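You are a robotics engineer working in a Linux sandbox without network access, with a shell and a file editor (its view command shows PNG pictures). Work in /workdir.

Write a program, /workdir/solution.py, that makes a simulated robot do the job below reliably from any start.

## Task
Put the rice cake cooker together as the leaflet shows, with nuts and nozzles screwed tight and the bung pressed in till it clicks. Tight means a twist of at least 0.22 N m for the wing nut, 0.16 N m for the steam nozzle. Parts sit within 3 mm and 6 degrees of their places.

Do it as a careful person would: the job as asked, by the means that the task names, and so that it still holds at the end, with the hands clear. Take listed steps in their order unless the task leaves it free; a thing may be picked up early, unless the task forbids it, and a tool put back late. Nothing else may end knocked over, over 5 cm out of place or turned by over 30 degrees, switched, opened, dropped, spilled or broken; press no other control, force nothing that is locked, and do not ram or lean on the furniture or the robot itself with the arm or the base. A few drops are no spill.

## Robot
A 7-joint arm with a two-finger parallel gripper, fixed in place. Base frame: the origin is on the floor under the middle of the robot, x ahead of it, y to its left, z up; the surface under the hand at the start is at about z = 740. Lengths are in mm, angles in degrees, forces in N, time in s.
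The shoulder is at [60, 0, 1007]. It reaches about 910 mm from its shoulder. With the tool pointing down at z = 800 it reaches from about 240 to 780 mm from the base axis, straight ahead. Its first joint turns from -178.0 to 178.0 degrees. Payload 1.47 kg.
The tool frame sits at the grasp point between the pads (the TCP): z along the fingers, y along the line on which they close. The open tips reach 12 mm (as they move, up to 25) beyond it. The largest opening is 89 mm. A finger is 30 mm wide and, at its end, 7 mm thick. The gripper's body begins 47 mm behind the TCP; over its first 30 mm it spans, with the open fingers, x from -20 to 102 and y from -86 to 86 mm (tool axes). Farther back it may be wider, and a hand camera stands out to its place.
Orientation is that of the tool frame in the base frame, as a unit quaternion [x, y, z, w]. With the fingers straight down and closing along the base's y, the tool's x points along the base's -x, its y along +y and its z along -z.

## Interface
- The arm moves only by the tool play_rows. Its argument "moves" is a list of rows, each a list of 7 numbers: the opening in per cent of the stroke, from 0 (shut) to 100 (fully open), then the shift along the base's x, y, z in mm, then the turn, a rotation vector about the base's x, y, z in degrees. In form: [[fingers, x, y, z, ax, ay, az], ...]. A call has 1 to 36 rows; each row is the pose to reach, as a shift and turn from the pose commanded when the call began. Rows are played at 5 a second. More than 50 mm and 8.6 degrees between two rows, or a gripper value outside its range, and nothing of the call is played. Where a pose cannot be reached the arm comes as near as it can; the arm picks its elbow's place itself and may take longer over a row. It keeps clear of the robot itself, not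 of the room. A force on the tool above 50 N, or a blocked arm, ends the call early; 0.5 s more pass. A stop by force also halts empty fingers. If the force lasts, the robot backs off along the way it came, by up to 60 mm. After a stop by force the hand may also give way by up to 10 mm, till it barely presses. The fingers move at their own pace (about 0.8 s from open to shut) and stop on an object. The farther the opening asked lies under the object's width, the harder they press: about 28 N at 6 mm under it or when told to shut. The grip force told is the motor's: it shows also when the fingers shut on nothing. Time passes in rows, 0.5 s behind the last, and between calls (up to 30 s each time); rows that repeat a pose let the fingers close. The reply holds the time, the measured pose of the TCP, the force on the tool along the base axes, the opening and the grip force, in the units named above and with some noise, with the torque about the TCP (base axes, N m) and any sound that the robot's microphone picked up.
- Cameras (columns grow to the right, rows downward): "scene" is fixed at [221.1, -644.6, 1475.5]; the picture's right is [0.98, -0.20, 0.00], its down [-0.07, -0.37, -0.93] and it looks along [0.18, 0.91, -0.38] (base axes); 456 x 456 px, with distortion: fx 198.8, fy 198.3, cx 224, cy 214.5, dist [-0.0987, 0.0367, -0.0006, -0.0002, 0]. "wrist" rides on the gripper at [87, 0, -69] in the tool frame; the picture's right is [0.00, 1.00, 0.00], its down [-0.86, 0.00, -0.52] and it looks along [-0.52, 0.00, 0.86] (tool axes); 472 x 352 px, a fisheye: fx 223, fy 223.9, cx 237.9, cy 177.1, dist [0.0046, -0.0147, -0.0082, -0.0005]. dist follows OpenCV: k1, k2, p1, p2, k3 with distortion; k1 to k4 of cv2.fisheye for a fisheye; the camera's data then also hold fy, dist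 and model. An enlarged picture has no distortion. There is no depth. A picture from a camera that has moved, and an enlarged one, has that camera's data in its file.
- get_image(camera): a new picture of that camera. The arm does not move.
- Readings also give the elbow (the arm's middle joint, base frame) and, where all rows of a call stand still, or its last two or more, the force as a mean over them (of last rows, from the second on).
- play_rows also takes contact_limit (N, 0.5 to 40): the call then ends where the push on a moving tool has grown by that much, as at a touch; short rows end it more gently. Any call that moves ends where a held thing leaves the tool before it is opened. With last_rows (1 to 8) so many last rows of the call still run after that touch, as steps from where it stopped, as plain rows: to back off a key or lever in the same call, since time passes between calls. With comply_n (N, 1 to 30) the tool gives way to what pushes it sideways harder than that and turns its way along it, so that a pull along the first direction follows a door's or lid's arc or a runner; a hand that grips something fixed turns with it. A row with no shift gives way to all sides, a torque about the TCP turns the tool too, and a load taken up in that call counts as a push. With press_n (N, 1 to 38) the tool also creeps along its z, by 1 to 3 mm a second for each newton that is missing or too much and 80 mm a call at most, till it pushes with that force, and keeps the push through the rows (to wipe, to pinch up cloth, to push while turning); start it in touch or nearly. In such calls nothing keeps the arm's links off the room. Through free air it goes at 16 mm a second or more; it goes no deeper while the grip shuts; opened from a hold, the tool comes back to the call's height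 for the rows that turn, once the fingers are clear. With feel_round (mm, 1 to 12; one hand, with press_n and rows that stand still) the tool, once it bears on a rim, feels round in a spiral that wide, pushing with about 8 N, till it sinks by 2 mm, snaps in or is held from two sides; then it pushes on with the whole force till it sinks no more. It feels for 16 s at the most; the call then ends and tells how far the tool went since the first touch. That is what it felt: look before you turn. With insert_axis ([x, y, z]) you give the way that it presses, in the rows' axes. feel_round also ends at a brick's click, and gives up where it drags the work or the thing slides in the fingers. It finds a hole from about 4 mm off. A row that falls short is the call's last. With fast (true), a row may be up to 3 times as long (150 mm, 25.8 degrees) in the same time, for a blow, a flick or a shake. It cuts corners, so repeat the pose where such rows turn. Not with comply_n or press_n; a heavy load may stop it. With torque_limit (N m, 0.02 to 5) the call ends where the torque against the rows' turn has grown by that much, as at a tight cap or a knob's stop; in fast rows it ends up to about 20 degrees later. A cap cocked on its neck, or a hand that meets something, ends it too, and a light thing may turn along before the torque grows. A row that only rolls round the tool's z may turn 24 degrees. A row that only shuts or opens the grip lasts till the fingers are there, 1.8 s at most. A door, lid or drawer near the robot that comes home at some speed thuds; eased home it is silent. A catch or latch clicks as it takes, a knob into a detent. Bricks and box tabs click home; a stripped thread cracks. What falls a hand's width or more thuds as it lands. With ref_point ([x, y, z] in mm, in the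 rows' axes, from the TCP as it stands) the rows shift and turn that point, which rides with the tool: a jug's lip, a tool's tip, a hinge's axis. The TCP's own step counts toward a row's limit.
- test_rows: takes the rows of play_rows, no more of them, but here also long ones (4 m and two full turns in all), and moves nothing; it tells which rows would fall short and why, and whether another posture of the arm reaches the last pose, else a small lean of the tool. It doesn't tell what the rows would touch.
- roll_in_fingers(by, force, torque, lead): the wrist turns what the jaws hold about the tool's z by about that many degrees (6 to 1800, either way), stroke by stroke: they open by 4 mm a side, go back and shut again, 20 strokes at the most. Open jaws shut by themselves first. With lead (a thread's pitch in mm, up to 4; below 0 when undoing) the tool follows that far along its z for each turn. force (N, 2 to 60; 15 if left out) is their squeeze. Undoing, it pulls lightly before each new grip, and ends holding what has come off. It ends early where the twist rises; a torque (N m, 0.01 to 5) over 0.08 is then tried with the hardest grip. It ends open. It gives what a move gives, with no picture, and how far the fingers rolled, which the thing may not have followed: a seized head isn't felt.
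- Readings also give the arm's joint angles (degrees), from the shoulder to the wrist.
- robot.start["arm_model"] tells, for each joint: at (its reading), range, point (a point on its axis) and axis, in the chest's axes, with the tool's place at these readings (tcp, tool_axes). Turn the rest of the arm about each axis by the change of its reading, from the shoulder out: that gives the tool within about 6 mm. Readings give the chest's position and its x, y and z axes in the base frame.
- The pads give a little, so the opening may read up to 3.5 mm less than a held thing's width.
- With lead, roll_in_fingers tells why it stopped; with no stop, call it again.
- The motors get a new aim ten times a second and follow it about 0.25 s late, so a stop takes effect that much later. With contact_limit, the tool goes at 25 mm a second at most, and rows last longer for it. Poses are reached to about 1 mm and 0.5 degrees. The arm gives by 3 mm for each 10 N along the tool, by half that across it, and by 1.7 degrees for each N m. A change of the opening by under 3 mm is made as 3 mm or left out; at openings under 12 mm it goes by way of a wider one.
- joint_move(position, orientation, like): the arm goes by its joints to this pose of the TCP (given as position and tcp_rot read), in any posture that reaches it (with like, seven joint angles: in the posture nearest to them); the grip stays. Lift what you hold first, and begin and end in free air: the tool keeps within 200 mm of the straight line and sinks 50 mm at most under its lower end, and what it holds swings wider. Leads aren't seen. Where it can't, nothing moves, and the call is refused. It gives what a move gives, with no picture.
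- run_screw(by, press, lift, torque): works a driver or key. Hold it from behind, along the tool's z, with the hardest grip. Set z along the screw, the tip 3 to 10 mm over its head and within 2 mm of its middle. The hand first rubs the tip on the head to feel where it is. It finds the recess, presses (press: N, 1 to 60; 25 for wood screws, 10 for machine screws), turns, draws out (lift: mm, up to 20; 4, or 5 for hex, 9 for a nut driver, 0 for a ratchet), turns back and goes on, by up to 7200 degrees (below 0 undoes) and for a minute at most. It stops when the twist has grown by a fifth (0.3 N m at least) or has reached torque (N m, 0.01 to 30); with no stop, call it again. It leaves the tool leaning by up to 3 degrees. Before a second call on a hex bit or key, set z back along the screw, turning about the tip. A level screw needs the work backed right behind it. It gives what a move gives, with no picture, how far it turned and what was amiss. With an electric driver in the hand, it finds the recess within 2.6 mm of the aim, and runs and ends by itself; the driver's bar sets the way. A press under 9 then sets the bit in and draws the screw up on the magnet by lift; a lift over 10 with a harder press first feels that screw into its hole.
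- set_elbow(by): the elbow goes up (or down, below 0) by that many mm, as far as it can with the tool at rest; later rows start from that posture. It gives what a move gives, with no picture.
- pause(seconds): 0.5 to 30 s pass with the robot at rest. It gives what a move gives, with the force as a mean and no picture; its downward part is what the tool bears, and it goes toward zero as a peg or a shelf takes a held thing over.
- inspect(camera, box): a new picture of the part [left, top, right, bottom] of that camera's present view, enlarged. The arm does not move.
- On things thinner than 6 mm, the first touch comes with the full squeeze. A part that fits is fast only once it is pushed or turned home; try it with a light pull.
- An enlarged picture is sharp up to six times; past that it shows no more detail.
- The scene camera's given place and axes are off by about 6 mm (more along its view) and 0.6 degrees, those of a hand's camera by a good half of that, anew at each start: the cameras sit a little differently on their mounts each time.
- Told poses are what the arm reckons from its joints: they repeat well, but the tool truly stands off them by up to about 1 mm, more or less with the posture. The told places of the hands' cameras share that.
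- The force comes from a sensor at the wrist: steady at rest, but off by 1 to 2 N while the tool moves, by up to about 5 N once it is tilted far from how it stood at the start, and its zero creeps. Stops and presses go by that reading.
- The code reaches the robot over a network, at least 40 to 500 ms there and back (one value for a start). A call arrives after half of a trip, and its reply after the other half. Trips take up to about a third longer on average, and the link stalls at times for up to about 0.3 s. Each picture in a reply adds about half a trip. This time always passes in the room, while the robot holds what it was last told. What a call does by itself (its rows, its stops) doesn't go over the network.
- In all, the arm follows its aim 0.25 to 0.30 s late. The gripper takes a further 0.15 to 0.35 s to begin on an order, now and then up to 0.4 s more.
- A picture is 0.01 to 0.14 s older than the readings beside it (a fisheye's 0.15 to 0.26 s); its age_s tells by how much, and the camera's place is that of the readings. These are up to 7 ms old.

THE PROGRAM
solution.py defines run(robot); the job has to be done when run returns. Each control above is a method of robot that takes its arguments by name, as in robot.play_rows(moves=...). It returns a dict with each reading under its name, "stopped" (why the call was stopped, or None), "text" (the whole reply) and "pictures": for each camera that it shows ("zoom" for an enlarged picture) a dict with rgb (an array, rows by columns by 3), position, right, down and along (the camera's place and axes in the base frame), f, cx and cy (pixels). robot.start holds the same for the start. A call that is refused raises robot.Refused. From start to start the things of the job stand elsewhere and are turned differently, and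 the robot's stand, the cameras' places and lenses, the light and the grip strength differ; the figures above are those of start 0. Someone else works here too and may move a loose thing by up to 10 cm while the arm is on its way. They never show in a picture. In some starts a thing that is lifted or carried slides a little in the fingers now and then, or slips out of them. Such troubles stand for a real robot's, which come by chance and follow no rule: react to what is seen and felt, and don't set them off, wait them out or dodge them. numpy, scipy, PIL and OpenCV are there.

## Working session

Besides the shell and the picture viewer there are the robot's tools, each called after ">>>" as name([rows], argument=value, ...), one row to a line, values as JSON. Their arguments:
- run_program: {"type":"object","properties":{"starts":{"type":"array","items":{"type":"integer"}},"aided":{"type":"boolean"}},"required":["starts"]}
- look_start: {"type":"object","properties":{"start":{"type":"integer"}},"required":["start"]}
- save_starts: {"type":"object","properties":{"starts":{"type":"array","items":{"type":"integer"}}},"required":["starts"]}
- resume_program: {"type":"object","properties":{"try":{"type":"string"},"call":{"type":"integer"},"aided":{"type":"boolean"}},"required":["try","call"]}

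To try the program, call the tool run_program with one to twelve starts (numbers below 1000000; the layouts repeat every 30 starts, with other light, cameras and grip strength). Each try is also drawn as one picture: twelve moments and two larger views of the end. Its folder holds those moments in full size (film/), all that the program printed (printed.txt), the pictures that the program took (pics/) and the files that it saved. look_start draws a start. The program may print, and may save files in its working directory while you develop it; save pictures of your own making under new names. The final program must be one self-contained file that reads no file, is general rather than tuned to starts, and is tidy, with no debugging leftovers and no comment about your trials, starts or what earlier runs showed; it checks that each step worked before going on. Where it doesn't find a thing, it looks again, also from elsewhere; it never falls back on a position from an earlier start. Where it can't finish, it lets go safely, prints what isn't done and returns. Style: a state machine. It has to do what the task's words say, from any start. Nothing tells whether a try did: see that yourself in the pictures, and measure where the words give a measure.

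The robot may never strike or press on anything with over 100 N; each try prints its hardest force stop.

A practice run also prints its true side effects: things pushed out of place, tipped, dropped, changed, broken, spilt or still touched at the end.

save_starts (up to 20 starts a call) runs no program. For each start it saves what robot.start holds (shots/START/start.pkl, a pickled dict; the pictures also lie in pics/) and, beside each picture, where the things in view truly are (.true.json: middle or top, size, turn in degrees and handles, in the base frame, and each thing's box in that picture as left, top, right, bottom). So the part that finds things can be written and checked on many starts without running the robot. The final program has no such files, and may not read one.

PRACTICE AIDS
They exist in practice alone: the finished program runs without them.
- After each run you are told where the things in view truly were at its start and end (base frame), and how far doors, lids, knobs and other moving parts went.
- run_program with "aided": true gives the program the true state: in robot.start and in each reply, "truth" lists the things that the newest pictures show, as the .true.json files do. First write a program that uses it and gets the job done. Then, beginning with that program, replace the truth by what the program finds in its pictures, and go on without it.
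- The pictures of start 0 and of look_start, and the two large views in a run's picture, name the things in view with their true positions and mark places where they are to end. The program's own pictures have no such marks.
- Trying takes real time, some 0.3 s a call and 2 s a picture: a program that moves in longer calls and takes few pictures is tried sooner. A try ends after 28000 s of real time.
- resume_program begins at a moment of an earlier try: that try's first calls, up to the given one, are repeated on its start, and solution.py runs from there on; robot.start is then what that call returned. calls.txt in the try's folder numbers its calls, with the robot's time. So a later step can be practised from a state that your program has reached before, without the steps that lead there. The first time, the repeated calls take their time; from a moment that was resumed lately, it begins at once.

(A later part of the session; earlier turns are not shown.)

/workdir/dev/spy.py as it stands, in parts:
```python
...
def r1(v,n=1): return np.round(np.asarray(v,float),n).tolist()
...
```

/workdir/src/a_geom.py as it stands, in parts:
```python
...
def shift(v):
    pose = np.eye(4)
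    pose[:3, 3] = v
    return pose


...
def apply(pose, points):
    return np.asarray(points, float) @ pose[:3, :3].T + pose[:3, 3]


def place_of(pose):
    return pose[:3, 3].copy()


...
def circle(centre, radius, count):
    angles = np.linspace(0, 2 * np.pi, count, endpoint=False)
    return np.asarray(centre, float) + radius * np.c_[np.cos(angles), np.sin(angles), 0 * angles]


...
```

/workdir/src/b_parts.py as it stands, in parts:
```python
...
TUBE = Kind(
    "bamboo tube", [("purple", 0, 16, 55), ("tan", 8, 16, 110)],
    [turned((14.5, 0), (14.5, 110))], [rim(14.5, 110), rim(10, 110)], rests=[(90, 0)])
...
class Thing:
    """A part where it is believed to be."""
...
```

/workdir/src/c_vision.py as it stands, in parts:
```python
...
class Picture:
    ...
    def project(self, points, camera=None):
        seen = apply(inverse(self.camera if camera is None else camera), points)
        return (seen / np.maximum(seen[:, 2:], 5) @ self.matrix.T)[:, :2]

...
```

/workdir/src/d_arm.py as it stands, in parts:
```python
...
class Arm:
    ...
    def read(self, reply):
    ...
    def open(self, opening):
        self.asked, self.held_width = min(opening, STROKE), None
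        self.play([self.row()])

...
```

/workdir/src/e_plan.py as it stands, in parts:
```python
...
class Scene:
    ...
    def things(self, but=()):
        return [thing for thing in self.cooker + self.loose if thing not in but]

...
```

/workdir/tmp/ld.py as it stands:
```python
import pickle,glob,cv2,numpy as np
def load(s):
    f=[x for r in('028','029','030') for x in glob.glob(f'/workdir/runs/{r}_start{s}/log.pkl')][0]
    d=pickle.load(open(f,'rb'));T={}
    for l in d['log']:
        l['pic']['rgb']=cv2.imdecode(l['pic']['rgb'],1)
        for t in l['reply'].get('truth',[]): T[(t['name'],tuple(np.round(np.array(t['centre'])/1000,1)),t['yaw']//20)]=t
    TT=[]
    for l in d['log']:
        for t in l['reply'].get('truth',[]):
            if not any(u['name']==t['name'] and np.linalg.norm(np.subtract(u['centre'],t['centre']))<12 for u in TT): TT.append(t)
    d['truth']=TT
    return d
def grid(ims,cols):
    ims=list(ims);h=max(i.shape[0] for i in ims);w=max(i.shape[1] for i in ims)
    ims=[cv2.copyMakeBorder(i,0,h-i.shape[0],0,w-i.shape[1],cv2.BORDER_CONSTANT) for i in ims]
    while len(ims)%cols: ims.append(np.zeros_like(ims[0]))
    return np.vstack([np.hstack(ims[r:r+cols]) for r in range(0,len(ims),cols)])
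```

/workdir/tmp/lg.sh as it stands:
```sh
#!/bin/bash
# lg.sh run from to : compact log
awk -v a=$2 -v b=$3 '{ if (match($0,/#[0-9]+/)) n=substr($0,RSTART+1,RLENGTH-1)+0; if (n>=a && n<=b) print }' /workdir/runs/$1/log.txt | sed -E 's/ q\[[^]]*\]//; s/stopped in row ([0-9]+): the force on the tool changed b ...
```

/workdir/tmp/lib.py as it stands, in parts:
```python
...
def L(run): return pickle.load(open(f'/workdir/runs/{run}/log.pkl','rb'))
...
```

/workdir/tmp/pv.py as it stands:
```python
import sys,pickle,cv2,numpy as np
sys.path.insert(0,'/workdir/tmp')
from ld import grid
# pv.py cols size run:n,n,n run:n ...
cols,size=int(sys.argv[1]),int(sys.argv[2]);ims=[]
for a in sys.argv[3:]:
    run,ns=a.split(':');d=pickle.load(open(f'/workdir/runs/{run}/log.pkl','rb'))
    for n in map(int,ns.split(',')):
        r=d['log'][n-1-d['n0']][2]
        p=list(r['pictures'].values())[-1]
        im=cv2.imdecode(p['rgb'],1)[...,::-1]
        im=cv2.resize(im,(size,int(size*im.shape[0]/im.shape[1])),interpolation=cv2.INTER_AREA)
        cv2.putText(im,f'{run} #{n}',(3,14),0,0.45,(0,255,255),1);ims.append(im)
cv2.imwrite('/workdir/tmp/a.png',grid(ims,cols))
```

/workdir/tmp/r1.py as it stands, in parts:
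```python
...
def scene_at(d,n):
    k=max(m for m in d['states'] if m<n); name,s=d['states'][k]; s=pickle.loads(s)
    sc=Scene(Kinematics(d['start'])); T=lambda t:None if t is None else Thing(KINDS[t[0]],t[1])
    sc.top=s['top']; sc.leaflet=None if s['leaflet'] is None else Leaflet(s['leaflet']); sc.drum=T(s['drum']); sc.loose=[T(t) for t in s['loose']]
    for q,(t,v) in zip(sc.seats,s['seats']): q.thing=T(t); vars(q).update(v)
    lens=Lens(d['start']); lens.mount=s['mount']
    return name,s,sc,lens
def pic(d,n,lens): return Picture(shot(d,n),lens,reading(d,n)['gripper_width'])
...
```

```bash
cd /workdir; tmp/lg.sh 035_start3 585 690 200
```

```text
 #585 t1062.7 join p[463.3,135.3,866.6] w37.2 F[-0.3,0.2,-0.1] M-0.01 
 REC #587 steam nozzle 0.93 moved [0.1,0.2,0] 0 err[0,0.1,0] yaw tilt 0/0
 #588 t1065.3 play 3 [41.7,0.1,0.2,-55,0,0,0] p[463.3,135.5,811.7] w37.2 F[-0.4,0.2,0] M0.0 
 REC #590 steam nozzle 0.97 moved [0.5,0,0] 0 err[0.5,0.1,0] yaw tilt 0/0
 #591 t1067.3 play 1 [41.7,0.5,0,0,0,0,0] p[464.1,135.3,812.1] w37.2 F[-0.2,0.2,-0.2] M0.0 
 #592 t1070.1 play 11 [41.7,0,0,-43.4,0,0,0] {cl4} p[463.8,135.4,768.5] w37.2 F[-0.2,0.3,0.1] M0.0 
 #593 t1071.8 play 2 [0,0,0,0,0,0,0] p[463.7,135.4,768.4] w25.6 F[-0.28,0.21,0.05] M0.0 
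 #594 t1073.1 play 3 [0,0,0,43.4,0,0,0] p[463.9,134.8,812.2] w25.6 F[-0.2,0.3,-0.7] M-0.01 
 #595 t1074.5 play 4 [0,0,0,55,0,0,0] p[463.2,135.1,867.4] w25.6 F[-0.3,0.3,-0.7] M-0.01 
== #595 t1074.5 carry seat steam nozzle 
 #596 t1077.1 join p[487.1,345,952.1] w25.6 F[-0.3,0.2,-0.6] M0.01 
 FIT #598 drumx8 1pic spr0 share 0.44 hits 205 moved [-0.3,-0.1,0] [0,0,-0.2] before err[-0.8,0.3,0] yaw2.9 tilt 0/0 after err[-1.1,0.2,0] yaw2.7 tilt 0/0
== #598 t1077.1 insert seat steam nozzle 
 #599 t1079.5 play 2 [0,-0.5,-0.2,-37,0,0,-0.2] p[487.4,344.7,915] w25.6 F[-0.1,0.5,-0.1] M0.0 
 #600 t1081.5 play 8 [0,0,0,-14,0,0,0] {cl3} p[486.9,344.5,906.9] w25.6 F[-0.5,0.1,0.4] M-0.01 TOUCH r7 
== #600 t1081.5 start_thread seat steam nozzle 
 #601 t1083.9 play 9 [0,0,0,-0.8,0,0,-180] {'torque_limit': 0.1} p[487.3,344.4,906.8] w25.6 F[0.3,-0.3,1.6] M-0.01 
 #602 t1086.7 play 11 [0,0,0,4,0,0,0] {cl2.5} p[487.1,344.6,910.2] w25.6 F[-0.3,0.3,-0.7] M0.0 
 #603 t1087.5 play 1 [0,0,0,6,0,0,0] p[486.6,344.5,916.1] w25.6 F[-0.2,0.2,-1] M-0.01 
 #604 t1089.9 play 9 [0,0,0,0,0,0,170] p[486.8,344.8,916.3] w25.6 F[-0.5,0.3,-0.9] M0.0 
== #604 t1089.9 insert seat steam nozzle 
 #605 t1090.9 play 2 [0,0,0,-1.4,0,0,10] p[487.1,344.5,914.7] w25.6 F[-0.2,0.2,-0.8] M0.0 
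 #606 t1093.0 play 8 [0,0,0,-14,0,0,0] {cl3} p[486.9,344.6,906.8] w25.6 F[-0.5,0,0.5] M0.0 TOUCH r7 
== #606 t1093.0 start_thread seat steam nozzle 
 #607 t1095.4 play 9 [0,0,0,-0.8,0,0,-180] {'torque_limit': 0.1} p[487.2,344.6,906.8] w25.6 F[-0.3,-0.5,1.6] M0.0 
 #608 t1098.2 play 11 [0,0,0,4,0,0,0] {cl2.5} p[487.1,344.4,910.1] w25.6 F[-0.4,0.2,-0.8] M-0.01 
 #609 t1099.0 play 1 [0,0,0,6,0,0,0] p[487.1,344.4,916.2] w25.6 F[-0.1,0,-0.7] M0.0 
 #610 t1101.4 play 9 [0,0,0,0,0,0,170] p[486.6,344.7,915.5] w25.6 F[-0.5,0.1,-0.9] M0.0 
== #610 t1101.4 insert seat steam nozzle 
 #611 t1102.4 play 2 [0,2,0,-1.3,0,0,10] p[489,344.2,914.5] w25.6 F[-0.3,0.2,-0.7] M0.0 
 #612 t1104.4 play 8 [0,0,0,-14,0,0,0] {cl3} p[488.7,344.1,906.6] w25.6 F[-0.7,0,0.3] M-0.01 TOUCH r7 
== #612 t1104.4 start_thread seat steam nozzle 
 #613 t1107.0 play 9 [0,0,0,-0.8,0,0,-180] {'torque_limit': 0.1} p[489.4,344.1,906.8] w25.6 F[0,-0.3,2.5] M-0.01 
 #614 t1109.9 play 11 [0,0,0,4,0,0,0] {cl2.5} p[489.1,344.5,910.2] w25.6 F[-0.1,0.3,-0.8] M-0.01 
 #615 t1110.9 play 1 [0,0,0,6,0,0,0] p[488.9,344.3,916.5] w25.6 F[-0.4,0.4,-0.6] M-0.01 
 #616 t1113.3 play 9 [0,0,0,0,0,0,170] p[488.8,344.3,915.4] w25.6 F[-0.3,0.1,-1.1] M-0.02 
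== #616 t1113.3 insert seat steam nozzle 
 #617 t1114.3 play 2 [0,-1.4,1.9,-1.1,0,0,10] p[488,346.6,914.2] w25.6 F[-0.4,0.2,-0.8] M-0.01 
 #618 t1116.4 play 8 [0,0,0,-14,0,0,0] {cl3} p[487.9,346.3,906.5] w25.6 F[-0.6,-0.1,0.6] M-0.02 TOUCH r7 
== #618 t1116.4 start_thread seat steam nozzle 
 #619 t1119.2 play 9 [0,0,0,-0.8,0,0,-180] {'torque_limit': 0.1} p[488.3,346.4,906.5] w25.6 F[-0.4,-0.4,2.6] M-0.01 
 #620 t1122.0 play 11 [0,0,0,4,0,0,0] {cl2.5} p[487.8,346.3,909.5] w25.6 F[-0.3,0.2,-0.8] M-0.02 
 #621 t1122.8 play 1 [0,0,0,6,0,0,0] p[487.6,345.9,915.8] w25.6 F[-0.5,0.2,-1.1] M-0.02 
 #622 t1125.2 play 9 [0,0,0,0,0,0,170] p[487.4,347,915.2] w25.6 F[-0.4,0.2,-0.8] M-0.02 
== #622 t1125.2 insert seat steam nozzle 
 #623 t1126.2 play 2 [0,-2.2,-0.7,-1,0,0,10] p[485.2,346,914.8] w25.6 F[-0.1,0,-0.9] M-0.01 
 #624 t1128.3 play 8 [0,0,0,-14,0,0,0] {cl3} p[485.5,346,906.7] w25.6 F[-0.4,0,0.1] M-0.01 TOUCH r7 
== #624 t1128.3 start_thread seat steam nozzle 
 #625 t1131.2 play 9 [0,0,0,-0.8,0,0,-180] {'torque_limit': 0.1} p[485.8,345.2,906.5] w25.6 F[0.9,-0.1,2.1] M-0.01 
 #626 t1134.0 play 11 [0,0,0,4,0,0,0] {cl2.5} p[485,345.3,909.8] w25.6 F[-0.3,0.4,-0.8] M-0.02 
 #627 t1134.8 play 1 [0,0,0,6,0,0,0] p[485.1,345.7,915.8] w25.6 F[-0.4,0.4,-1] M-0.01 
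 #628 t1137.2 play 9 [0,0,0,0,0,0,170] p[485.6,345.7,915.3] w24.8 F[-0.4,0.3,-0.9] M-0.01 
== #628 t1137.2 insert seat steam nozzle 
 #629 t1138.2 play 2 [0,0,-2.4,-1.2,0,0,10] p[485.8,343.2,915] w24.8 F[-0.2,0.4,-1] M-0.01 
 #630 t1140.3 play 8 [0,0,0,-14,0,0,0] {cl3} p[485.2,343.1,904.6] w24.8 F[-0.6,0,-0.3] M-0.01 TOUCH r8 
== #630 t1140.3 start_thread seat steam nozzle 
 #631 t1143.5 play 9 [0,0,0,-0.8,0,0,-180] {'torque_limit': 0.1} p[485.6,343,903.6] w24.8 F[-0.5,0.2,-0.9] M-0.01 
 #632 t1145.2 play 11 [0,0,0,4,0,0,0] {cl2.5} p[485.6,343,903.6] w24.8 F[-0.8,-0.1,-1.4] M-0.02 TOUCH r6 
 #633 t1146.1 play 1 [0,0,0,0.2,0,0,0] p[485.6,343,903.6] w24.8 F[-0.5,0.1,-0.9] M-0.02 
== #633 t1146.1 roll_nozzle seat steam nozzle 
 #634 t1224.3 roll {'by': 1440,'force': 60,'torque': 0.25,'lead': 1.5} p[485.7,343,897.7] w38.4 F[-0.47,0.19,-0.42] M-0.01 the twist at the wrist rose to the torque asked for {'fingers rolled': 909,'s
 #635 t1225.1 play 1 [41.7,0,0,0,0,0,0] p[485.7,343,897.7] w38.4 F[-0.51,0.23,-0.46] M-0.01 
 #636 t1226.3 play 3 [41.7,0,0,60,0,0,0] p[485.8,342.5,957.8] w38.4 F[-0.5,0.1,-0.6] M0.0 
== #636 t1226.3 seated seat steam nozzle 
== #636 t1226.3 check seat steam nozzle 
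 #637 t1227.5 play 1 [22.5,0,0,0,0,0,0] p[485.7,342.6,957.9] w20.4 F[-0.57,0.08,-0.34] M0.0 
 #638 t1230.3 join p[449.5,415.6,972.4] w20.4 F[-0.4,0.2,-0.4] M0.0 
 #641 t1234.6 join p[488.2,376.5,973] w20.0 F[-0.6,0.3,-0.2] M0.0 
 FIT #643 drumx9 2pic spr0 share 0.47 hits 413 moved [0,0.6,0] [0,0,-2.1] before err[-0.1,-0.8,0] yaw4.7 tilt 0/0 after err[0,-0.1,0] yaw2.6 tilt 0/0
 SEATED #643 steam nozzle 0.98 off [-2.1,-1.2,-0.9] tilt 0.3 nominal err[2.2,1.1,0] yaw tilt 0/0
== #643 t1234.6 choose seat steam nozzle 
== #643 t1234.6 pick seat bung bung tilt 0 at [701,94,755] r648 lean 0 seat
 #644 t1237.8 play 1 [45,0,0,0,0,0,0] p[488.1,375.6,972.3] w40.0 F[-0.38,0.23,-0.25] M-0.01 
 #645 t1240.5 join p[701.2,94.8,856.9] w40.4 F[-0.2,0.4,-0.4] M-0.01 
 REC #647 bung 0.98 moved [1.1,0.5,0] 0 err[0.1,0.5,0] yaw tilt 0/0
 #648 t1243.8 play 3 [45,1.2,0.5,-55,0,0,0] p[702.6,94.4,802.8] w40.4 F[-0.3,0.4,-0.4] M0.0 
 REC #650 bung 0.87 moved [0.2,0.2,0] 0 err[0.3,0.7,0] yaw tilt 0/0
 #651 t1245.9 play 1 [45,0.2,0.2,0,0,0,0] p[702.6,94.6,802.7] w40.4 F[-0.3,0.4,-0.5] M0.0 
 #652 t1247.7 play 6 [45,0,0,-22.3,0,0,0] {cl4} p[702.5,94.7,780.3] w40.0 F[-0.3,0.3,-0.3] M-0.01 
 #653 t1249.3 play 2 [0,0,0,0,0,0,0] p[702.5,94.7,780.3] w26.0 F[-0.24,0.38,-0.14] M-0.01 
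 #654 t1250.3 play 2 [0,0,0,22.3,0,0,0] p[702.2,94.5,802] w26.0 F[-0.3,0.3,-0.5] M0.0 
 #655 t1252.5 play 4 [0,0,0,55,0,0,0] p[702.9,94.6,856.6] w26.0 F[-0.3,0.4,-0.3] M-0.02 
== #655 t1252.5 carry seat bung 
 #656 t1253.5 join p[703.4,94.9,927.3] w26.0 F[-0.6,0.1,-0.6] M-0.02 
 #657 t1255.7 join p[392.1,477.9,993.7] w26.0 F[-0.4,0,-0.4] M-0.01 
 #658 t1256.7 join p[393,477.8,923.7] w26.0 F[-0.2,0.3,0] M0.0 
 FIT #660 drumx9 1pic spr0 share 0.68 hits 123 moved [-0.4,0.3,0] [0,0,-2.4] before err[0,-0.1,0] yaw2.6 tilt 0/0 after err[-0.3,0.3,0] yaw0.2 tilt 0/0
== #660 t1256.7 insert seat bung 
 #661 t1259.1 play 2 [0,3.6,2.9,-37,0,0,-2.4] p[397,480.1,887] w26.0 F[-0.5,0.4,0] M-0.02 
 #662 t1261.2 play 8 [0,0,0,-14,0,0,0] {cl3} p[397.1,481.1,878.4] w26.0 F[-0.3,0.7,0.9] M-0.02 TOUCH r8 
== #662 t1261.2 press seat bung 
 #663 t1263.4 play 8 [0,0,0,0,0,0,0] {'press_n': 8,'comply_n': 2} p[397.2,481.3,876.2] w26.0 F[-1.51,-0.31,6.15] M-0.02 
 #664 t1265.6 play 8 [0,0,0,0,0,0,0] {'press_n': 14,'comply_n': 2} p[396.9,481,873.1] w26.0 F[-2.46,-1.63,11.72] M-0.03 
 #665 t1267.8 play 8 [0,0,0,0,0,0,0] {'press_n': 18,'comply_n': 2} p[397,481.1,871.9] w25.6 F[-2,-1.66,16.76] M-0.04 
 #666 t1270.0 play 8 [0,0,0,0,0,0,0] {'press_n': 21,'comply_n': 2} p[396.7,481,870.9] w25.6 F[-2.26,-1.74,19.99] M-0.05 
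 #667 t1272.2 play 8 [0,0,0,0,0,0,0] {'press_n': 24,'comply_n': 2} p[396.9,481.7,865.3] w25.6 F[-1.47,-0.82,21.15] M-0.08 {'heard': 'snap'}
 #668 t1274.4 play 8 [0,0,0,0,0,0,0] {'press_n': 2} p[394.7,479.1,865.3] w25.6 F[1.28,4.03,5.21] M0.05 
 #669 t1276.0 play 1 [45,0,0,0,0,0,0] p[394.6,479,865.2] w39.6 F[-0.35,0.77,-0.16] M-0.01 
 #670 t1277.4 play 3 [45,0,0,60,0,0,0] p[393.8,477.3,922.6] w39.6 F[-0.5,0.5,-0.5] M-0.02 
== #670 t1277.4 seated seat bung 
== #670 t1277.4 check seat bung 
 #671 t1278.6 play 1 [22.5,0,0,0,0,0,0] p[394,477.2,922.5] w19.6 F[-0.52,0.54,-0.34] M-0.02 
 #672 t1279.6 join p[393.8,477.4,992.9] w19.6 F[-0.4,0.6,-0.1] M-0.01 
 #673 t1281.4 join p[447.4,418,972.5] w19.6 F[-0.4,0.2,-0.4] M-0.01 
 #676 t1286.5 join p[487.3,376.9,972.5] w19.6 F[-0.3,0.5,-0.2] M-0.01 
 FIT #678 drumx10 2pic spr0 share 0.74 hits 677 moved [-0.4,-0.8,0] [0,0,0.9] before err[-0.3,1.3,0] yaw-0.8 tilt 0/0 after err[-0.8,0.5,0] yaw0.1 tilt 0/0
 SEATED #678 bung 0.83 off [0.1,0.7,-0.7] tilt 4.2 nominal err[-0.1,0.7,0] yaw tilt 0/0
== #678 t1286.5 choose seat bung 
== #678 t1286.5 pick seat bamboo tube bamboo tube tilt 0 at [173,390,795] r406 lean 0 seat
 #679 t1289.8 play 1 [51.8,0,0,0,0,0,0] p[487.2,377,972.5] w46.4 F[-0.31,0.56,-0.3] M-0.01 
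 #680 t1292.5 join p[173.7,389.8,935.9] w46.4 F[-0.5,0.5,-0.3] M-0.01 
 REC #682 bamboo tube 0.58 moved [3.6,9.9,0] 0 err[1.6,5.9,0] yaw tilt 0/0
== #682 t1292.5 choose seat bamboo tube 
== #682 t1292.5 pick seat bamboo tube bamboo tube tilt 0 at [177,400,795] r417 lean 0 seat
 #683 t1294.9 play 1 [51.8,0,0,0,0,0,0] p[173.6,389.8,935.9] w46.4 F[-0.55,0.47,-0.33] M-0.01 
 #684 t1296.5 join p[177.1,399.6,936] w46.4 F[-0.5,0.4,-0.4] M-0.01 
 REC #686 bamboo tube 0.59 moved [0,0.2,0] 0 err[1.6,6.1,0] yaw tilt 0/0
 #687 t1299.4 play 3 [51.8,0,0.3,-54.9,0,0,0] p[176.3,400.4,880.7] w46.4 F[-0.5,0.5,-0.3] M-0.01 
 REC #689 bamboo tube 0.57 moved [-0.6,0.6,0] 0 err[1.1,6.8,0] yaw tilt 0/0
 #690 t1301.8 play 1 [51.8,-0.6,0.6,0,0,0,0] p[176.5,400.4,881.3] w46.4 F[-0.5,0.5,-0.3] M-0.01 
```

```bash
cd /workdir; tmp/lg.sh 035_start3 690 730 170; grep -n "TROUBLE\|REC.*tube\|HELD.*tube" runs/035_start3/log.txt | sed -n 1,60p | cut -c1-220; python3 tmp/pv.py 3 420 035_start3:682,689,698,701,704,707
```

```text
 #690 t1301.8 play 1 [51.8,-0.6,0.6,0,0,0,0] p[176.5,400.4,881.3] w46.4 F[-0.5,0.5,-0.3] M-0.01 
 #691 t1304.5 play 10 [51.8,0,0,-36.6,0,0,0] {cl4} p[176.1,400.9,844.5] w46.4 F[-0.3,0.6,-0.3] M-0.02 
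 #692 t1306.0 play 2 [0,0,0,0,0,0,0] p[176.1,400.5,844.1] w30.0 F[-0.26,0.31,-0.13] M-0.01 
 #693 t1307.2 play 3 [0,0,0,36.6,0,0,0] p[175.9,400.6,881.1] w30.0 F[-0.3,0.4,-0.9] M0.0 
 #694 t1308.6 play 4 [0,0,0,55,0,0,0] p[176.1,400.3,936.1] w30.0 F[-0.3,0.5,-1.1] M-0.02 
== #694 t1308.6 carry seat bamboo tube 
 #695 t1309.7 join p[176.6,400.1,1006.1] w29.6 F[-0.2,0.3,-1.1] M-0.02 
 #696 t1312.0 join p[456.1,384.9,1060.4] w29.6 F[-0.6,0.3,-0.4] M-0.01 
 FIT #698 drumx10 1pic spr0 share 0.70 hits 337 moved [0,-0.3,0] [0,0,0.1] before err[-0.8,0.5,0] yaw0.1 tilt 0/0 after err[-0.8,0.2,0] yaw0.2 tilt 0/0
== #698 t1312.0 insert seat bamboo tube 
 HELD #700 bamboo tube share 0.88 slid [12.2,-0.9,-7.3] [-0.4,-9.6,0] before err[-2.9,5.1,0] yaw tilt 0/1 after err[-7.3,10.7,7.7] yaw tilt 10/1
 #701 t1315.9 play 2 [0,8.4,-11.4,-46.5,7.8,5.6,0.1] p[464.3,373.6,1014.5] w29.6 F[0,0.4,-0.3] M0.01 
 #702 t1318.8 play 21 [0,0,0,-40,0,0,0] {cl3} p[464.3,374,996.4] w29.6 F[-0.5,0.9,0.6] M-0.02 TOUCH r12 
 #703 t1319.8 play 1 [0,0,0,17.6,0,0,0] p[463.8,373.6,1014.4] w29.6 F[-0.3,0.3,-0.4] M-0.01 
== #703 t1319.8 insert seat bamboo tube 
 HELD #705 bamboo tube share 0.90 slid [-0.6,-0.1,-0.1] [0.3,2.8,0] before err[-6.2,9.5,9.5] yaw tilt 0/11 after err[-6.6,9.8,10] yaw tilt 3/11
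 #706 t1321.9 play 1 [0,-0.9,1.3,0.1,-2.2,-1.7,0] p[463.4,375.1,1014.3] w29.6 F[-0.1,0.2,-0.7] M-0.01 
 #707 t1324.8 play 21 [0,0,0,-40,0,0,0] {cl3} p[463,375.2,996.3] w29.6 F[-0.3,1.8,0.6] M-0.02 TOUCH r12 
 #708 t1325.8 play 1 [0,0,0,17.8,0,0,0] p[463.5,374.6,1014.8] w29.6 F[-0.5,0.3,-0.5] M-0.02 
== #708 t1325.8 insert seat bamboo tube 
 HELD #710 bamboo tube share 0.92 slid [2.1,0.3,-1.7] [0.2,0.8,0] before err[-6.3,8.6,9.4] yaw tilt 0/10 after err[-7.3,10.5,11.5] yaw tilt 1/10
 #711 t1328.0 play 1 [0,2.6,-1.6,-1.9,-0.6,-0.6,0] p[465.5,373.8,1012.8] w29.6 F[-0.7,0.8,-0.4] M-0.02 
 #712 t1329.9 play 21 [0,0,0,-40,0,0,0] {cl3} p[465.5,373.1,1004.8] w29.6 F[-1,0.4,-0.1] M-0.01 TOUCH r7 
 #713 t1330.7 play 1 [0,0,0,7.4,0,0,0] p[465.6,372.9,1011.5] w29.6 F[-0.2,0.3,-0.7] M-0.01 
== #713 t1330.7 insert seat bamboo tube 
 HELD #715 bamboo tube share 0.96 slid [-0.1,-0.4,1] [0.1,2,0] before err[-6.3,10.3,10.7] yaw tilt 0/12 after err[-7,10.7,10.1] yaw tilt 2/12
 #716 t1332.9 play 1 [0,-1.4,2.6,1,-1.6,-1.1,0] p[464.7,375.2,1012.7] w29.6 F[-0.5,0.4,-0.6] M-0.01 
 #717 t1334.7 play 21 [0,0,0,-40,0,0,0] {cl3} p[463.4,375.9,1004.1] w29.6 F[-2.1,0.4,-0.6] M-0.01 TOUCH r6 
 #718 t1335.5 play 1 [0,0,0,9.2,0,0,0] p[464.5,375.3,1013.3] w29.6 F[-0.5,0.3,-0.9] M-0.01 
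== #718 t1335.5 insert seat bamboo tube 
 HELD #720 bamboo tube share 0.95 slid [0,0,-0.2] [0.1,0,0] before err[-7.6,10.9,10] yaw tilt 0/10 after err[-7.6,10.8,10.2] yaw tilt 0/10
 #721 t1337.7 play 1 [0,-2.3,-0.7,-0.2,0.1,-0.1,0] p[462.2,374.4,1013.1] w29.6 F[-0.2,0.3,-0.7] M-0.01 
 #722 t1340.5 play 21 [0,0,0,-40,0,0,0] {cl3} p[462,375.7,996.4] w29.6 F[-0.2,1.7,0.1] M-0.04 TOUCH r11 
 #723 t1341.5 play 1 [0,0,0,16.6,0,0,0] p[462.8,374.9,1012.8] w29.6 F[-0.1,0.4,-0.4] M-0.01 
== #723 t1341.5 insert seat bamboo tube 
 HELD #725 bamboo tube share 0.93 slid [-0.1,0.1,0.1] [-0.3,0.5,0] before err[-7.4,10.6,9.5] yaw tilt 0/11 after err[-7.3,10.8,9.5] yaw tilt 1/11
 #726 t1343.7 play 1 [0,-0.1,-2.2,0.1,-0.6,0,0] p[462.6,372.9,1013.3] w29.6 F[-0.2,0.5,-0.9] M-0.02 
 #727 t1345.6 play 21 [0,0,0,-40,0,0,0] {cl3} p[462.8,373,1005.3] w29.6 F[-0.2,1,-0.3] M-0.03 TOUCH r7 
 #728 t1346.6 play 1 [0,0,0,7.9,0,0,0] p[462.2,372.2,1013.9] w29.6 F[-0.5,0.5,-0.3] M-0.01 
== #728 t1346.6 insert seat bamboo tube 
 HELD #730 bamboo tube share 0.88 slid [1.4,0.3,-1.6] [0.1,0.1,0] before err[-7.8,9.9,10.1] yaw tilt 0/11 after err[-8.3,11.2,11.7] yaw tilt 0/11
211:!! TROUBLE pick the part slipped out of the fingers
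367:!! TROUBLE carry the part slipped out of the fingers
697:    REC #682 bamboo tube 0.58 moved [3.6, 9.9, 0.0] 0 err[1.6, 5.9, 0.0] yaw tilt 0/0
702:    REC #686 bamboo tube 0.59 moved [0.0, 0.2, 0.0] 0 err[1.6, 6.1, 0.0] yaw tilt 0/0
704:    REC #689 bamboo tube 0.57 moved [-0.6, 0.6, 0.0] 0 err[1.1, 6.8, 0.0] yaw tilt 0/0
715:    HELD #700 bamboo tube share 0.88 slid [12.2, -0.9, -7.3] [-0.4, -9.6, 0.0] before err[-2.9, 5.1, 0.0] yaw tilt 0/1 after err[-7.3, 10.7, 7.7] yaw tilt 10/1
720:    HELD #705 bamboo tube share 0.90 slid [-0.6, -0.1, -0.1] [0.3, 2.8, 0.0] before err[-6.2, 9.5, 9.5] yaw tilt 0/11 after err[-6.6, 9.8, 10.0] yaw tilt 3/11
725:    HELD #710 bamboo tube share 0.92 slid [2.1, 0.3, -1.7] [0.2, 0.8, 0.0] before err[-6.3, 8.6, 9.4] yaw tilt 0/10 after err[-7.3, 10.5, 11.5] yaw tilt 1/10
730:    HELD #715 bamboo tube share 0.96 slid [-0.1, -0.4, 1.0] [0.1, 2.0, -0.0] before err[-6.3, 10.3, 10.7] yaw tilt 0/12 after err[-7.0, 10.7, 10.1] yaw tilt 2/12
735:    HELD #720 bamboo tube share 0.95 slid [0.0, -0.0, -0.2] [0.1, -0.0, -0.0] before err[-7.6, 10.9, 10.0] yaw tilt 0/10 after err[-7.6, 10.8, 10.2] yaw tilt 0/10
740:    HELD #725 bamboo tube share 0.93 slid [-0.1, 0.1, 0.1] [-0.3, 0.5, -0.0] before err[-7.4, 10.6, 9.5] yaw tilt 0/11 after err[-7.3, 10.8, 9.5] yaw tilt 1/11
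745:    HELD #730 bamboo tube share 0.88 slid [1.4, 0.3, -1.6] [0.1, 0.1, -0.0] before err[-7.8, 9.9, 10.1] yaw tilt 0/11 after err[-8.3, 11.2, 11.7] yaw tilt 0/11
750:    HELD #735 bamboo tube share 0.92 slid [1.0, -0.4, 1.2] [-0.1, 3.1, 0.0] before err[-7.1, 9.7, 10.8] yaw tilt 0/14 after err[-8.5, 11.3, 10.4] yaw tilt 3/14
755:    HELD #740 bamboo tube share 0.89 slid [0.6, 0.5, -1.2] [0.0, -0.5, -0.0] before err[-8.0, 12.1, 9.9] yaw tilt 0/11 after err[-7.9, 12.7, 11.0] yaw tilt 1/11
760:    HELD #745 bamboo tube share 0.87 slid [0.1, -0.1, -0.2] [0.2, 0.0, 0.0] before err[-8.8, 12.0, 10.9] yaw tilt 0/12 after err[-9.0, 12.0, 11.0] yaw tilt 0/12
765:    HELD #750 bamboo tube share 0.89 slid [-0.3, 0.1, 0.2] [0.1, -0.2, -0.0] before err[-8.8, 13.2, 10.9] yaw tilt 0/12 after err[-8.6, 12.9, 10.6] yaw tilt 0/12
770:    HELD #755 bamboo tube share 0.90 slid [0.1, -0.1, 0.3] [-0.1, 0.2, -0.0] before err[-7.9, 12.0, 11.1] yaw tilt 0/12 after err[-8.0, 12.1, 10.9] yaw tilt 0/12
775:    HELD #760 bamboo tube share 0.91 slid [-0.5, -0.2, 1.1] [-0.2, 0.5, -0.0] before err[-8.7, 11.8, 11.2] yaw tilt 0/12 after err[-8.7, 11.4, 10.2] yaw tilt 1/12
780:    HELD #765 bamboo tube share 0.98 slid [-0.2, -0.1, -0.3] [-0.0, 0.2, 0.0] before err[-8.4, 12.2, 9.8] yaw tilt 0/12 after err[-8.4, 12.0, 10.1] yaw tilt 0/12
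785:!! TROUBLE insert the bamboo tube does not go onto its seat
815:    REC #811 bamboo tube 0.59 moved [-0.6, -1.4, 0.0] 0 err[-0.6, 0.6, 0.0] yaw tilt 0/0
817:    REC #814 bamboo tube 0.68 moved [0.0, 0.3, 0.0] 0 err[-0.5, 0.8, 0.0] yaw tilt 0/0
828:    HELD #825 bamboo tube share 0.86 slid [15.8, -0.3, -9.2] [-0.3, -7.8, 0.0] before err[-0.2, 0.8, -0.1] yaw tilt 0/1 after err[-6.5, 10.3, 9.4] yaw tilt 8/1
833:    HELD #830 bamboo tube share 0.93 slid [0.3, -0.6, 1.2] [0.1, 2.0, 0.0] before err[-5.1, 8.5, 10.9] yaw tilt 0/10 after err[-6.2, 9.1, 10.3] yaw tilt 2/10
838:    HELD #835 bamboo tube share 0.86 slid [1.4, -0.0, -0.8] [0.2, 1.3, -0.0] before err[-6.0, 8.5, 9.0] yaw tilt 0/10 after err[-7.1, 9.9, 10.3] yaw tilt 1/10
843:    HELD #840 bamboo tube share 0.86 slid [-0.4, 0.0, 0.6] [-0.0, 0.0, -0.0] before err[-7.2, 10.3, 10.4] yaw tilt 0/9 after err[-6.9, 10.0, 9.7] yaw tilt 0/9
848:    HELD #845 bamboo tube share 0.89 slid [0.3, 0.0, -0.6] [0.1, 0.1, 0.0] before err[-7.3, 9.5, 9.7] yaw tilt 0/9 after err[-7.5, 9.8, 10.4] yaw tilt 0/9
853:    HELD #850 bamboo tube share 0.88 slid [-1.1, 0.2, 0.9] [-0.3, 1.1, 0.0] before err[-7.1, 10.1, 10.7] yaw tilt 0/10 after err[-6.4, 9.7, 10.1] yaw tilt 1/10
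858:    HELD #855 bamboo tube share 0.88 slid [1.8, -0.1, -1.2] [0.0, -0.1, -0.0] before err[-6.5, 9.5, 10.0] yaw tilt 0/10 after err[-7.6, 10.9, 11.3] yaw tilt 0/10
863:    HELD #860 bamboo tube share 0.84 slid [0.0, 0.1, -0.1] [0.1, -0.0, 0.0] before err[-7.4, 10.4, 10.4] yaw tilt 0/10 after err[-7.3, 10.4, 10.5] yaw tilt 0/10
868:    HELD #865 bamboo tube share 0.86 slid [-0.1, -0.1, 0.4] [-0.0, 0.3, 0.0] before err[-6.7, 9.8, 10.2] yaw tilt 1/10 after err[-6.8, 9.8, 10.0] yaw tilt 1/10
873:    HELD #870 bamboo tube share 0.87 slid [-0.3, -0.2, 0.7] [0.2, 0.3, 0.0] before err[-7.1, 10.9, 10.0] yaw tilt 0/10 after err[-7.2, 10.6, 9.4] yaw tilt 0/10
878:    HELD #875 bamboo tube share 0.84 slid [0.7, 0.2, -0.8] [-0.0, -0.3, -0.0] before err[-7.2, 10.5, 10.0] yaw tilt 0/9 after err[-7.3, 11.0, 10.8] yaw tilt 0/9
883:    HELD #880 bamboo tube share 0.90 slid [-1.9, 0.0, 1.6] [-0.0, 1.0, 0.0] before err[-7.6, 10.3, 10.7] yaw tilt 0/10 after err[-6.8, 9.1, 9.3] yaw tilt 1/10
888:    HELD #885 bamboo tube share 0.90 slid [-0.6, 0.1, 0.8] [-0.1, 0.7, 0.0] before err[-6.4, 10.0, 8.6] yaw tilt 0/9 after err[-6.2, 9.8, 8.0] yaw tilt 1/9
893:    HELD #890 bamboo tube share 0.89 slid [0.2, -0.3, -0.2] [-0.0, 0.0, -0.0] before err[-6.7, 9.7, 8.5] yaw tilt 0/9 after err[-7.1, 9.7, 8.7] yaw tilt 0/9
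898:!! TROUBLE insert the bamboo tube does not go onto its seat
926:    REC #932 bamboo tube 0.61 moved [1.4, 2.3, 0.0] 0 err[-1.6, 0.3, 0.0] yaw tilt 0/0
928:    REC #935 bamboo tube 0.67 moved [0.7, 0.5, 0.0] 0 err[-0.9, 0.8, 0.0] yaw tilt 0/0
939:    HELD #946 bamboo tube share 0.77 slid [7.9, -1.0, -5.7] [-0.8, 1.9, 0.0] before err[-0.8, 0.7, -0.2] yaw tilt 0/1 after err[-6.1, 7.9, 5.5] yaw tilt 2/1
944:    HELD #951 bamboo tube share 0.89 slid [7.1, 0.5, -4.9] [0.2, -9.6, -0.0] before err[-5.6, 8.1, 5.5] yaw tilt 0/2 after err[-6.7, 10.7, 9.1] yaw tilt 10/2
949:    HELD #956 bamboo tube share 0.87 slid [0.1, -0.3, 1.0] [0.3, 2.3, 0.0] before err[-5.4, 8.7, 10.0] yaw tilt 0/10 after err[-6.4, 9.3, 9.6] yaw tilt 2/10
954:    HELD #961 bamboo tube share 0.90 slid [1.2, 0.1, -1.4] [0.0, -0.5, 0.0] before err[-6.1, 9.1, 9.5] yaw tilt 0/8 after err[-6.5, 9.9, 10.9] yaw tilt 1/8
959:    HELD #966 bamboo tube share 0.89 slid [-0.4, -0.1, 1.4] [0.2, 1.6, 0.0] before err[-6.7, 9.2, 11.2] yaw tilt 0/10 after err[-7.0, 9.3, 10.2] yaw tilt 1/10
964:    HELD #971 bamboo tube share 0.89 slid [0.6, 0.3, -0.4] [-0.1, 0.7, -0.0] before err[-6.8, 9.5, 9.0] yaw tilt 0/10 after err[-7.0, 10.3, 9.6] yaw tilt 1/10
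969:    HELD #976 bamboo tube share 0.86 slid [1.0, -0.1, -0.7] [-0.0, 1.0, 0.0] before err[-6.7, 9.7, 10.0] yaw tilt 0/11 after err[-7.4, 10.7, 11.0] yaw tilt 1/11
974:    HELD #981 bamboo tube share 0.84 slid [0.4, 0.0, -0.3] [-0.1, -0.0, -0.0] before err[-7.2, 10.7, 10.0] yaw tilt 0/10 after err[-7.4, 11.1, 10.2] yaw tilt 0/10
979:    HELD #986 bamboo tube share 0.90 slid [-1.8, -0.5, 3.5] [0.6, 5.1, 0.0] before err[-6.3, 10.3, 10.1] yaw tilt 0/14 after err[-6.9, 10.0, 8.2] yaw tilt 5/14
984:    HELD #991 bamboo tube share 0.90 slid [0.9, -0.0, -1.1] [-0.0, -1.0, -0.0] before err[-7.5, 10.3, 7.5] yaw tilt 0/9 after err[-7.7, 10.7, 8.3] yaw tilt 1/9
1002:    REC #1007 bamboo tube 0.53 moved [3.5, 0.8, 0.0] 0 err[-0.5, 0.8, 0.0] yaw tilt 0/0
1004:    REC #1010 bamboo tube 0.68 moved [0.0, 0.3, 0.0] 0 err[-0.5, 1.1, 0.0] yaw tilt 0/0
1014:    HELD #1020 bamboo tube share 0.82 slid [15.5, -0.7, -8.9] [-0.3, -7.7, 0.0] before err[-1.1, 1.2, 0.0] yaw tilt 0/0 after err[-7.6, 10.4, 9.2] yaw tilt 8/0
1019:    HELD #1025 bamboo tube share 0.92 slid [0.1, 0.2, 1.2] [-0.1, 2.2, 0.0] before err[-5.8, 8.6, 10.9] yaw tilt 0/10 after err[-6.2, 9.6, 10.3] yaw tilt 2/10
1024:    HELD #1030 bamboo tube share 0.88 slid [1.1, -0.1, -0.8] [0.0, 0.9, 0.0] before err[-6.0, 8.4, 9.3] yaw tilt 0/10 after err[-6.8, 9.5, 10.4] yaw tilt 1/10
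1029:    HELD #1035 bamboo tube share 0.87 slid [0.9, -0.2, 0.8] [0.3, 2.6, 0.0] before err[-6.2, 8.4, 10.2] yaw tilt 0/12 after err[-7.5, 9.8, 10.2] yaw tilt 3/12
1034:    HELD #1040 bamboo tube share 0.88 slid [0.2, 0.1, -0.2] [0.2, 0.1, -0.0] before err[-7.7, 10.8, 9.4] yaw tilt 0/10 after err[-7.8, 11.0, 9.6] yaw tilt 0/10
1039:    HELD #1045 bamboo tube share 0.84 slid [0.7, 0.0, -1.1] [-0.2, -0.1, -0.0] before err[-7.5, 10.7, 10.3] yaw tilt 0/11 after err[-7.7, 11.3, 11.4] yaw tilt 0/11
1044:    HELD #1050 bamboo tube share 0.83 slid [-0.8, 0.1, 6.8] [-0.2, 2.2, -0.0] before err[-6.6, 10.3, 10.8] yaw tilt 0/13 after err[-6.6, 10.6, 4.7] yaw tilt 2/13
1062:    REC #1066 bamboo tube 0.55 moved [-0.4, -0.3, 0.0] 0 err[-0.4, 0.7, 0.0] yaw tilt 0/0
1064:    REC #1069 bamboo tube 0.66 moved [0.3, 0.3, 0.0] 0 err[-0.0, 0.9, 0.0] yaw tilt 0/0Traceback (most recent call last):
  File "/workdir/tmp/pv.py", line 10, in <module>
    p=list(r['pictures'].values())[-1]
      ~~~~~~~~~~~~~~~~~~~~~~~~~~~~^^^^
IndexError: list index out of range
```

```bash
cd /workdir; python3 tmp/pv.py 3 420 035_start3:682,686,689,698,700,705; cat tmp/r1.py tmp/lib.py
```

```text
exec(open('/workdir/tmp/lib.py').read())
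import re,time
NAMES={'cooker drum':DRUM,'splash plate':PLATE,'sealing ring':RING,'cooker lid':LID,'bamboo tube':TUBE,'wing nut':NUT,'steam nozzle':NOZZLE,'filler bung':BUNG}
KINDS={k.name:k for k in NAMES.values()}
def scene_at(d,n):
    k=max(m for m in d['states'] if m<n); name,s=d['states'][k]; s=pickle.loads(s)
    sc=Scene(Kinematics(d['start'])); T=lambda t:None if t is None else Thing(KINDS[t[0]],t[1])
    sc.top=s['top']; sc.leaflet=None if s['leaflet'] is None else Leaflet(s['leaflet']); sc.drum=T(s['drum']); sc.loose=[T(t) for t in s['loose']]
    for q,(t,v) in zip(sc.seats,s['seats']): q.thing=T(t); vars(q).update(v)
    lens=Lens(d['start']); lens.mount=s['mount']
    return name,s,sc,lens
def pic(d,n,lens): return Picture(shot(d,n),lens,reading(d,n)['gripper_width'])
def terr(t,truth):
    c=t.middle; U=[u for u in truth if NAMES.get(u['name']) is t.kind]
    if not U: return 'no truth'
    u=min(U,key=lambda u:np.linalg.norm(c-u['centre']))
    roll=np.degrees(np.arcsin(t.pose[2,1]))
    return f"err{np.round(c-u['centre'],1)} yaw {wrap(t.yaw-u['yaw']+(90 if t.kind is NUT else 0),t.kind.period or 360):.0f} tilt {t.tilt:.0f}/{u['tilt']} roll {roll:.0f}/{u['foot_top_z']}"
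def overlay(p,things,size=300,col=(0,255,0)):
    im=p.rgb[...,::-1].copy()
    for t in things:
        try: e,_=visible_edges(p,[t],[])
        except Exception: continue
        for u in p.project(e[:,:3]): cv2.circle(im,tuple(np.int32(np.round(u))),1,col,-1)
    return cv2.resize(im,(size,size),interpolation=cv2.INTER_AREA)
if __name__=='__main__':
  ims=[]
  for run in sys.argv[1:]:
    d=L(run)
    for n,(nm,kw,r) in enumerate(d['log'],1+d['n0']):
        if nm!='inspect' or run=='033_start3' and n>440: continue
        name,s,sc,lens=scene_at(d,n)
        if name!='pick': continue
        t=sc.things()[s['plan'][0]]
        if t.kind.radius>60: continue
        p=pic(d,n,lens); t0=time.time()
        share,seen=recognise([p],t,16,sc.backdrop([t]))
        print(run[4:],n,t.kind.name[-4:],'%.2f'%share,terr(seen,r['truth']),'%.1fs'%(time.time()-t0))
        if share<0.75: ims.append(overlay(p,[seen]))
  if ims: cv2.imwrite('/workdir/tmp/a.png',grid(ims[:15],5))
import sys,pickle,cv2,numpy as np
sys.path.insert(0,'/workdir/tmp')
from ld import grid
exec(''.join(open(f'/workdir/src/{n}.py').read() for n in 'a_geom b_parts c_vision d_arm e_plan f_job'.split()))
def L(run): return pickle.load(open(f'/workdir/runs/{run}/log.pkl','rb'))
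def shot(d,n):
    p=dict(list(d['log'][n-1-d['n0']][2]['pictures'].values())[-1]); p['rgb']=cv2.imdecode(p['rgb'],1); return p
def reading(d,n):
    return [r for _,_,r in d['log'][:n-d['n0']] if 'position' in r][-1]
def pose_of(r):
    p=shift(r['position']); p[:3,:3]=Rotation.from_quat(r['tcp_rot']).as_matrix(); return p
```

View /workdir/tmp/a.png

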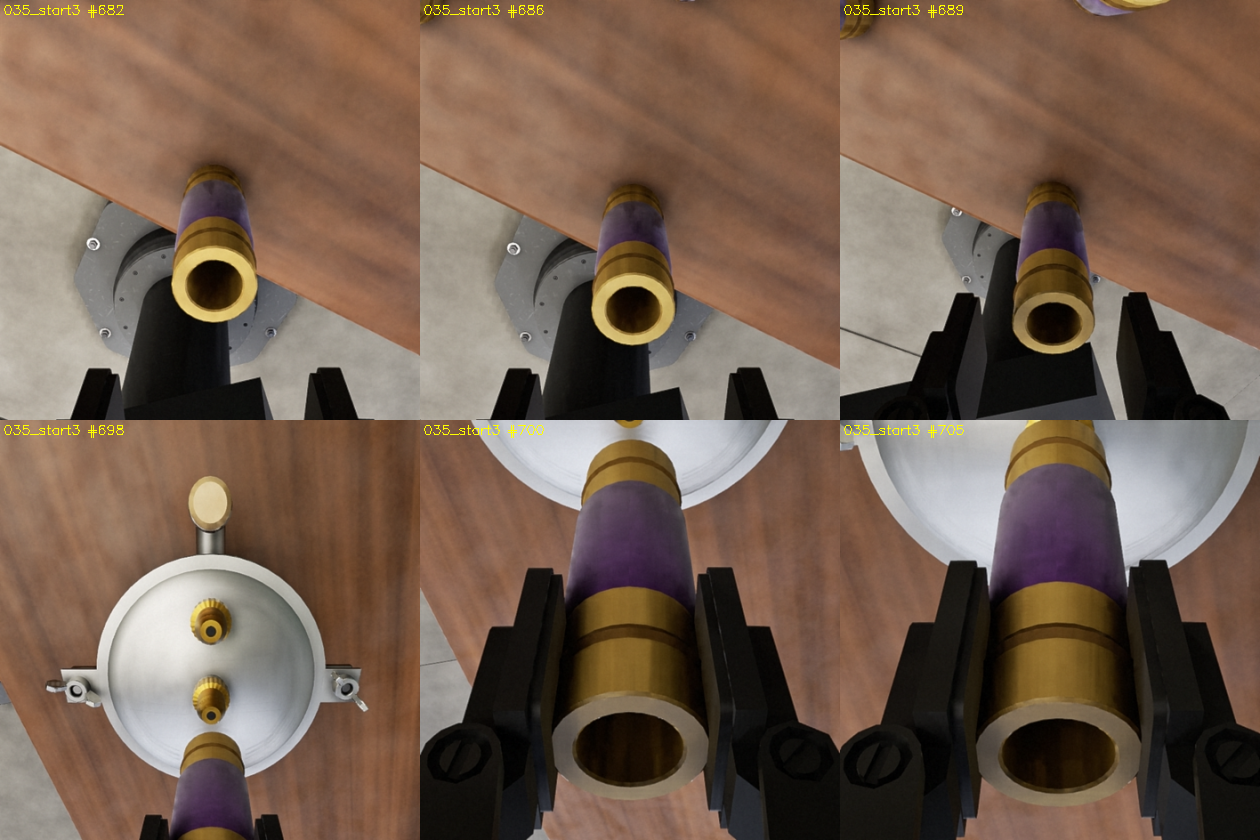

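```bash
cd /workdir; cat > tmp/u1.py <<'E'
__name__='x'
exec(open('/workdir/tmp/r1.py').read())
d=L('035_start3'); ims=[]
for n in (682,689,700,814,825):
    name,s,sc,lens=scene_at(d,n); p=pic(d,n,lens)
    tr=[u for u in d['log'][n-1][2]['truth'] if u['name']=='bamboo tube']
    t=sc.things()[s['plan'][0]]
    ref=t.middle if name=='pick' else place_of(p.tool)
    u=min(tr,key=lambda u:np.linalg.norm(ref-u['centre'])); print(n,u)
    T=Thing(TUBE,shift(np.array(u['centre'])-Z*55))
    im=cv2.resize(p.rgb[...,::-1],None,fx=1,fy=1); print(im.shape)
    for r,z,c in ((14.5,110,(0,255,0)),(10,110,(0,255,0)),(14.5,0,(0,255,0)),(15.5,80,(255,255,0)),(15.5,30,(255,255,0))):
        for q in p.project(apply(T.pose,circle([0,0,z],r,60))): cv2.circle(im,tuple(np.int32(np.round(q))),1,c,-1)
    ims.append(cv2.resize(im,(640,640)))
cv2.imwrite('/workdir/tmp/a.png',grid([ims[0],ims[1],ims[3],ims[4]],2))
E
python3 tmp/u1.py
```

```text
682 {'name': 'bamboo tube', 'centre': [175.0, 394.0, 795.0], 'size': [31.0, 29.0, 110.0], 'yaw': -147.0, 'tilt': 0, 'foot_top_z': [740.0, 850.0]}
(472, 472, 3)
689 {'name': 'bamboo tube', 'centre': [175.0, 394.0, 795.0], 'size': [31.0, 29.0, 110.0], 'yaw': -147.0, 'tilt': 0, 'foot_top_z': [740.0, 850.0]}
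(472, 472, 3)
700 {'name': 'bamboo tube', 'centre': [459.0, 380.0, 1011.0], 'size': [31.0, 29.0, 110.0], 'yaw': -95.0, 'tilt': 1, 'foot_top_z': [956.0, 1067.0]}
(472, 472, 3)
814 {'name': 'bamboo tube', 'centre': [195.0, 633.0, 795.0], 'size': [31.0, 29.0, 110.0], 'yaw': -138.0, 'tilt': 0, 'foot_top_z': [740.0, 850.0]}
(472, 472, 3)
825 {'name': 'bamboo tube', 'centre': [456.0, 384.0, 1011.0], 'size': [31.0, 29.0, 110.0], 'yaw': -93.0, 'tilt': 1, 'foot_top_z': [956.0, 1066.0]}
(472, 472, 3)
```

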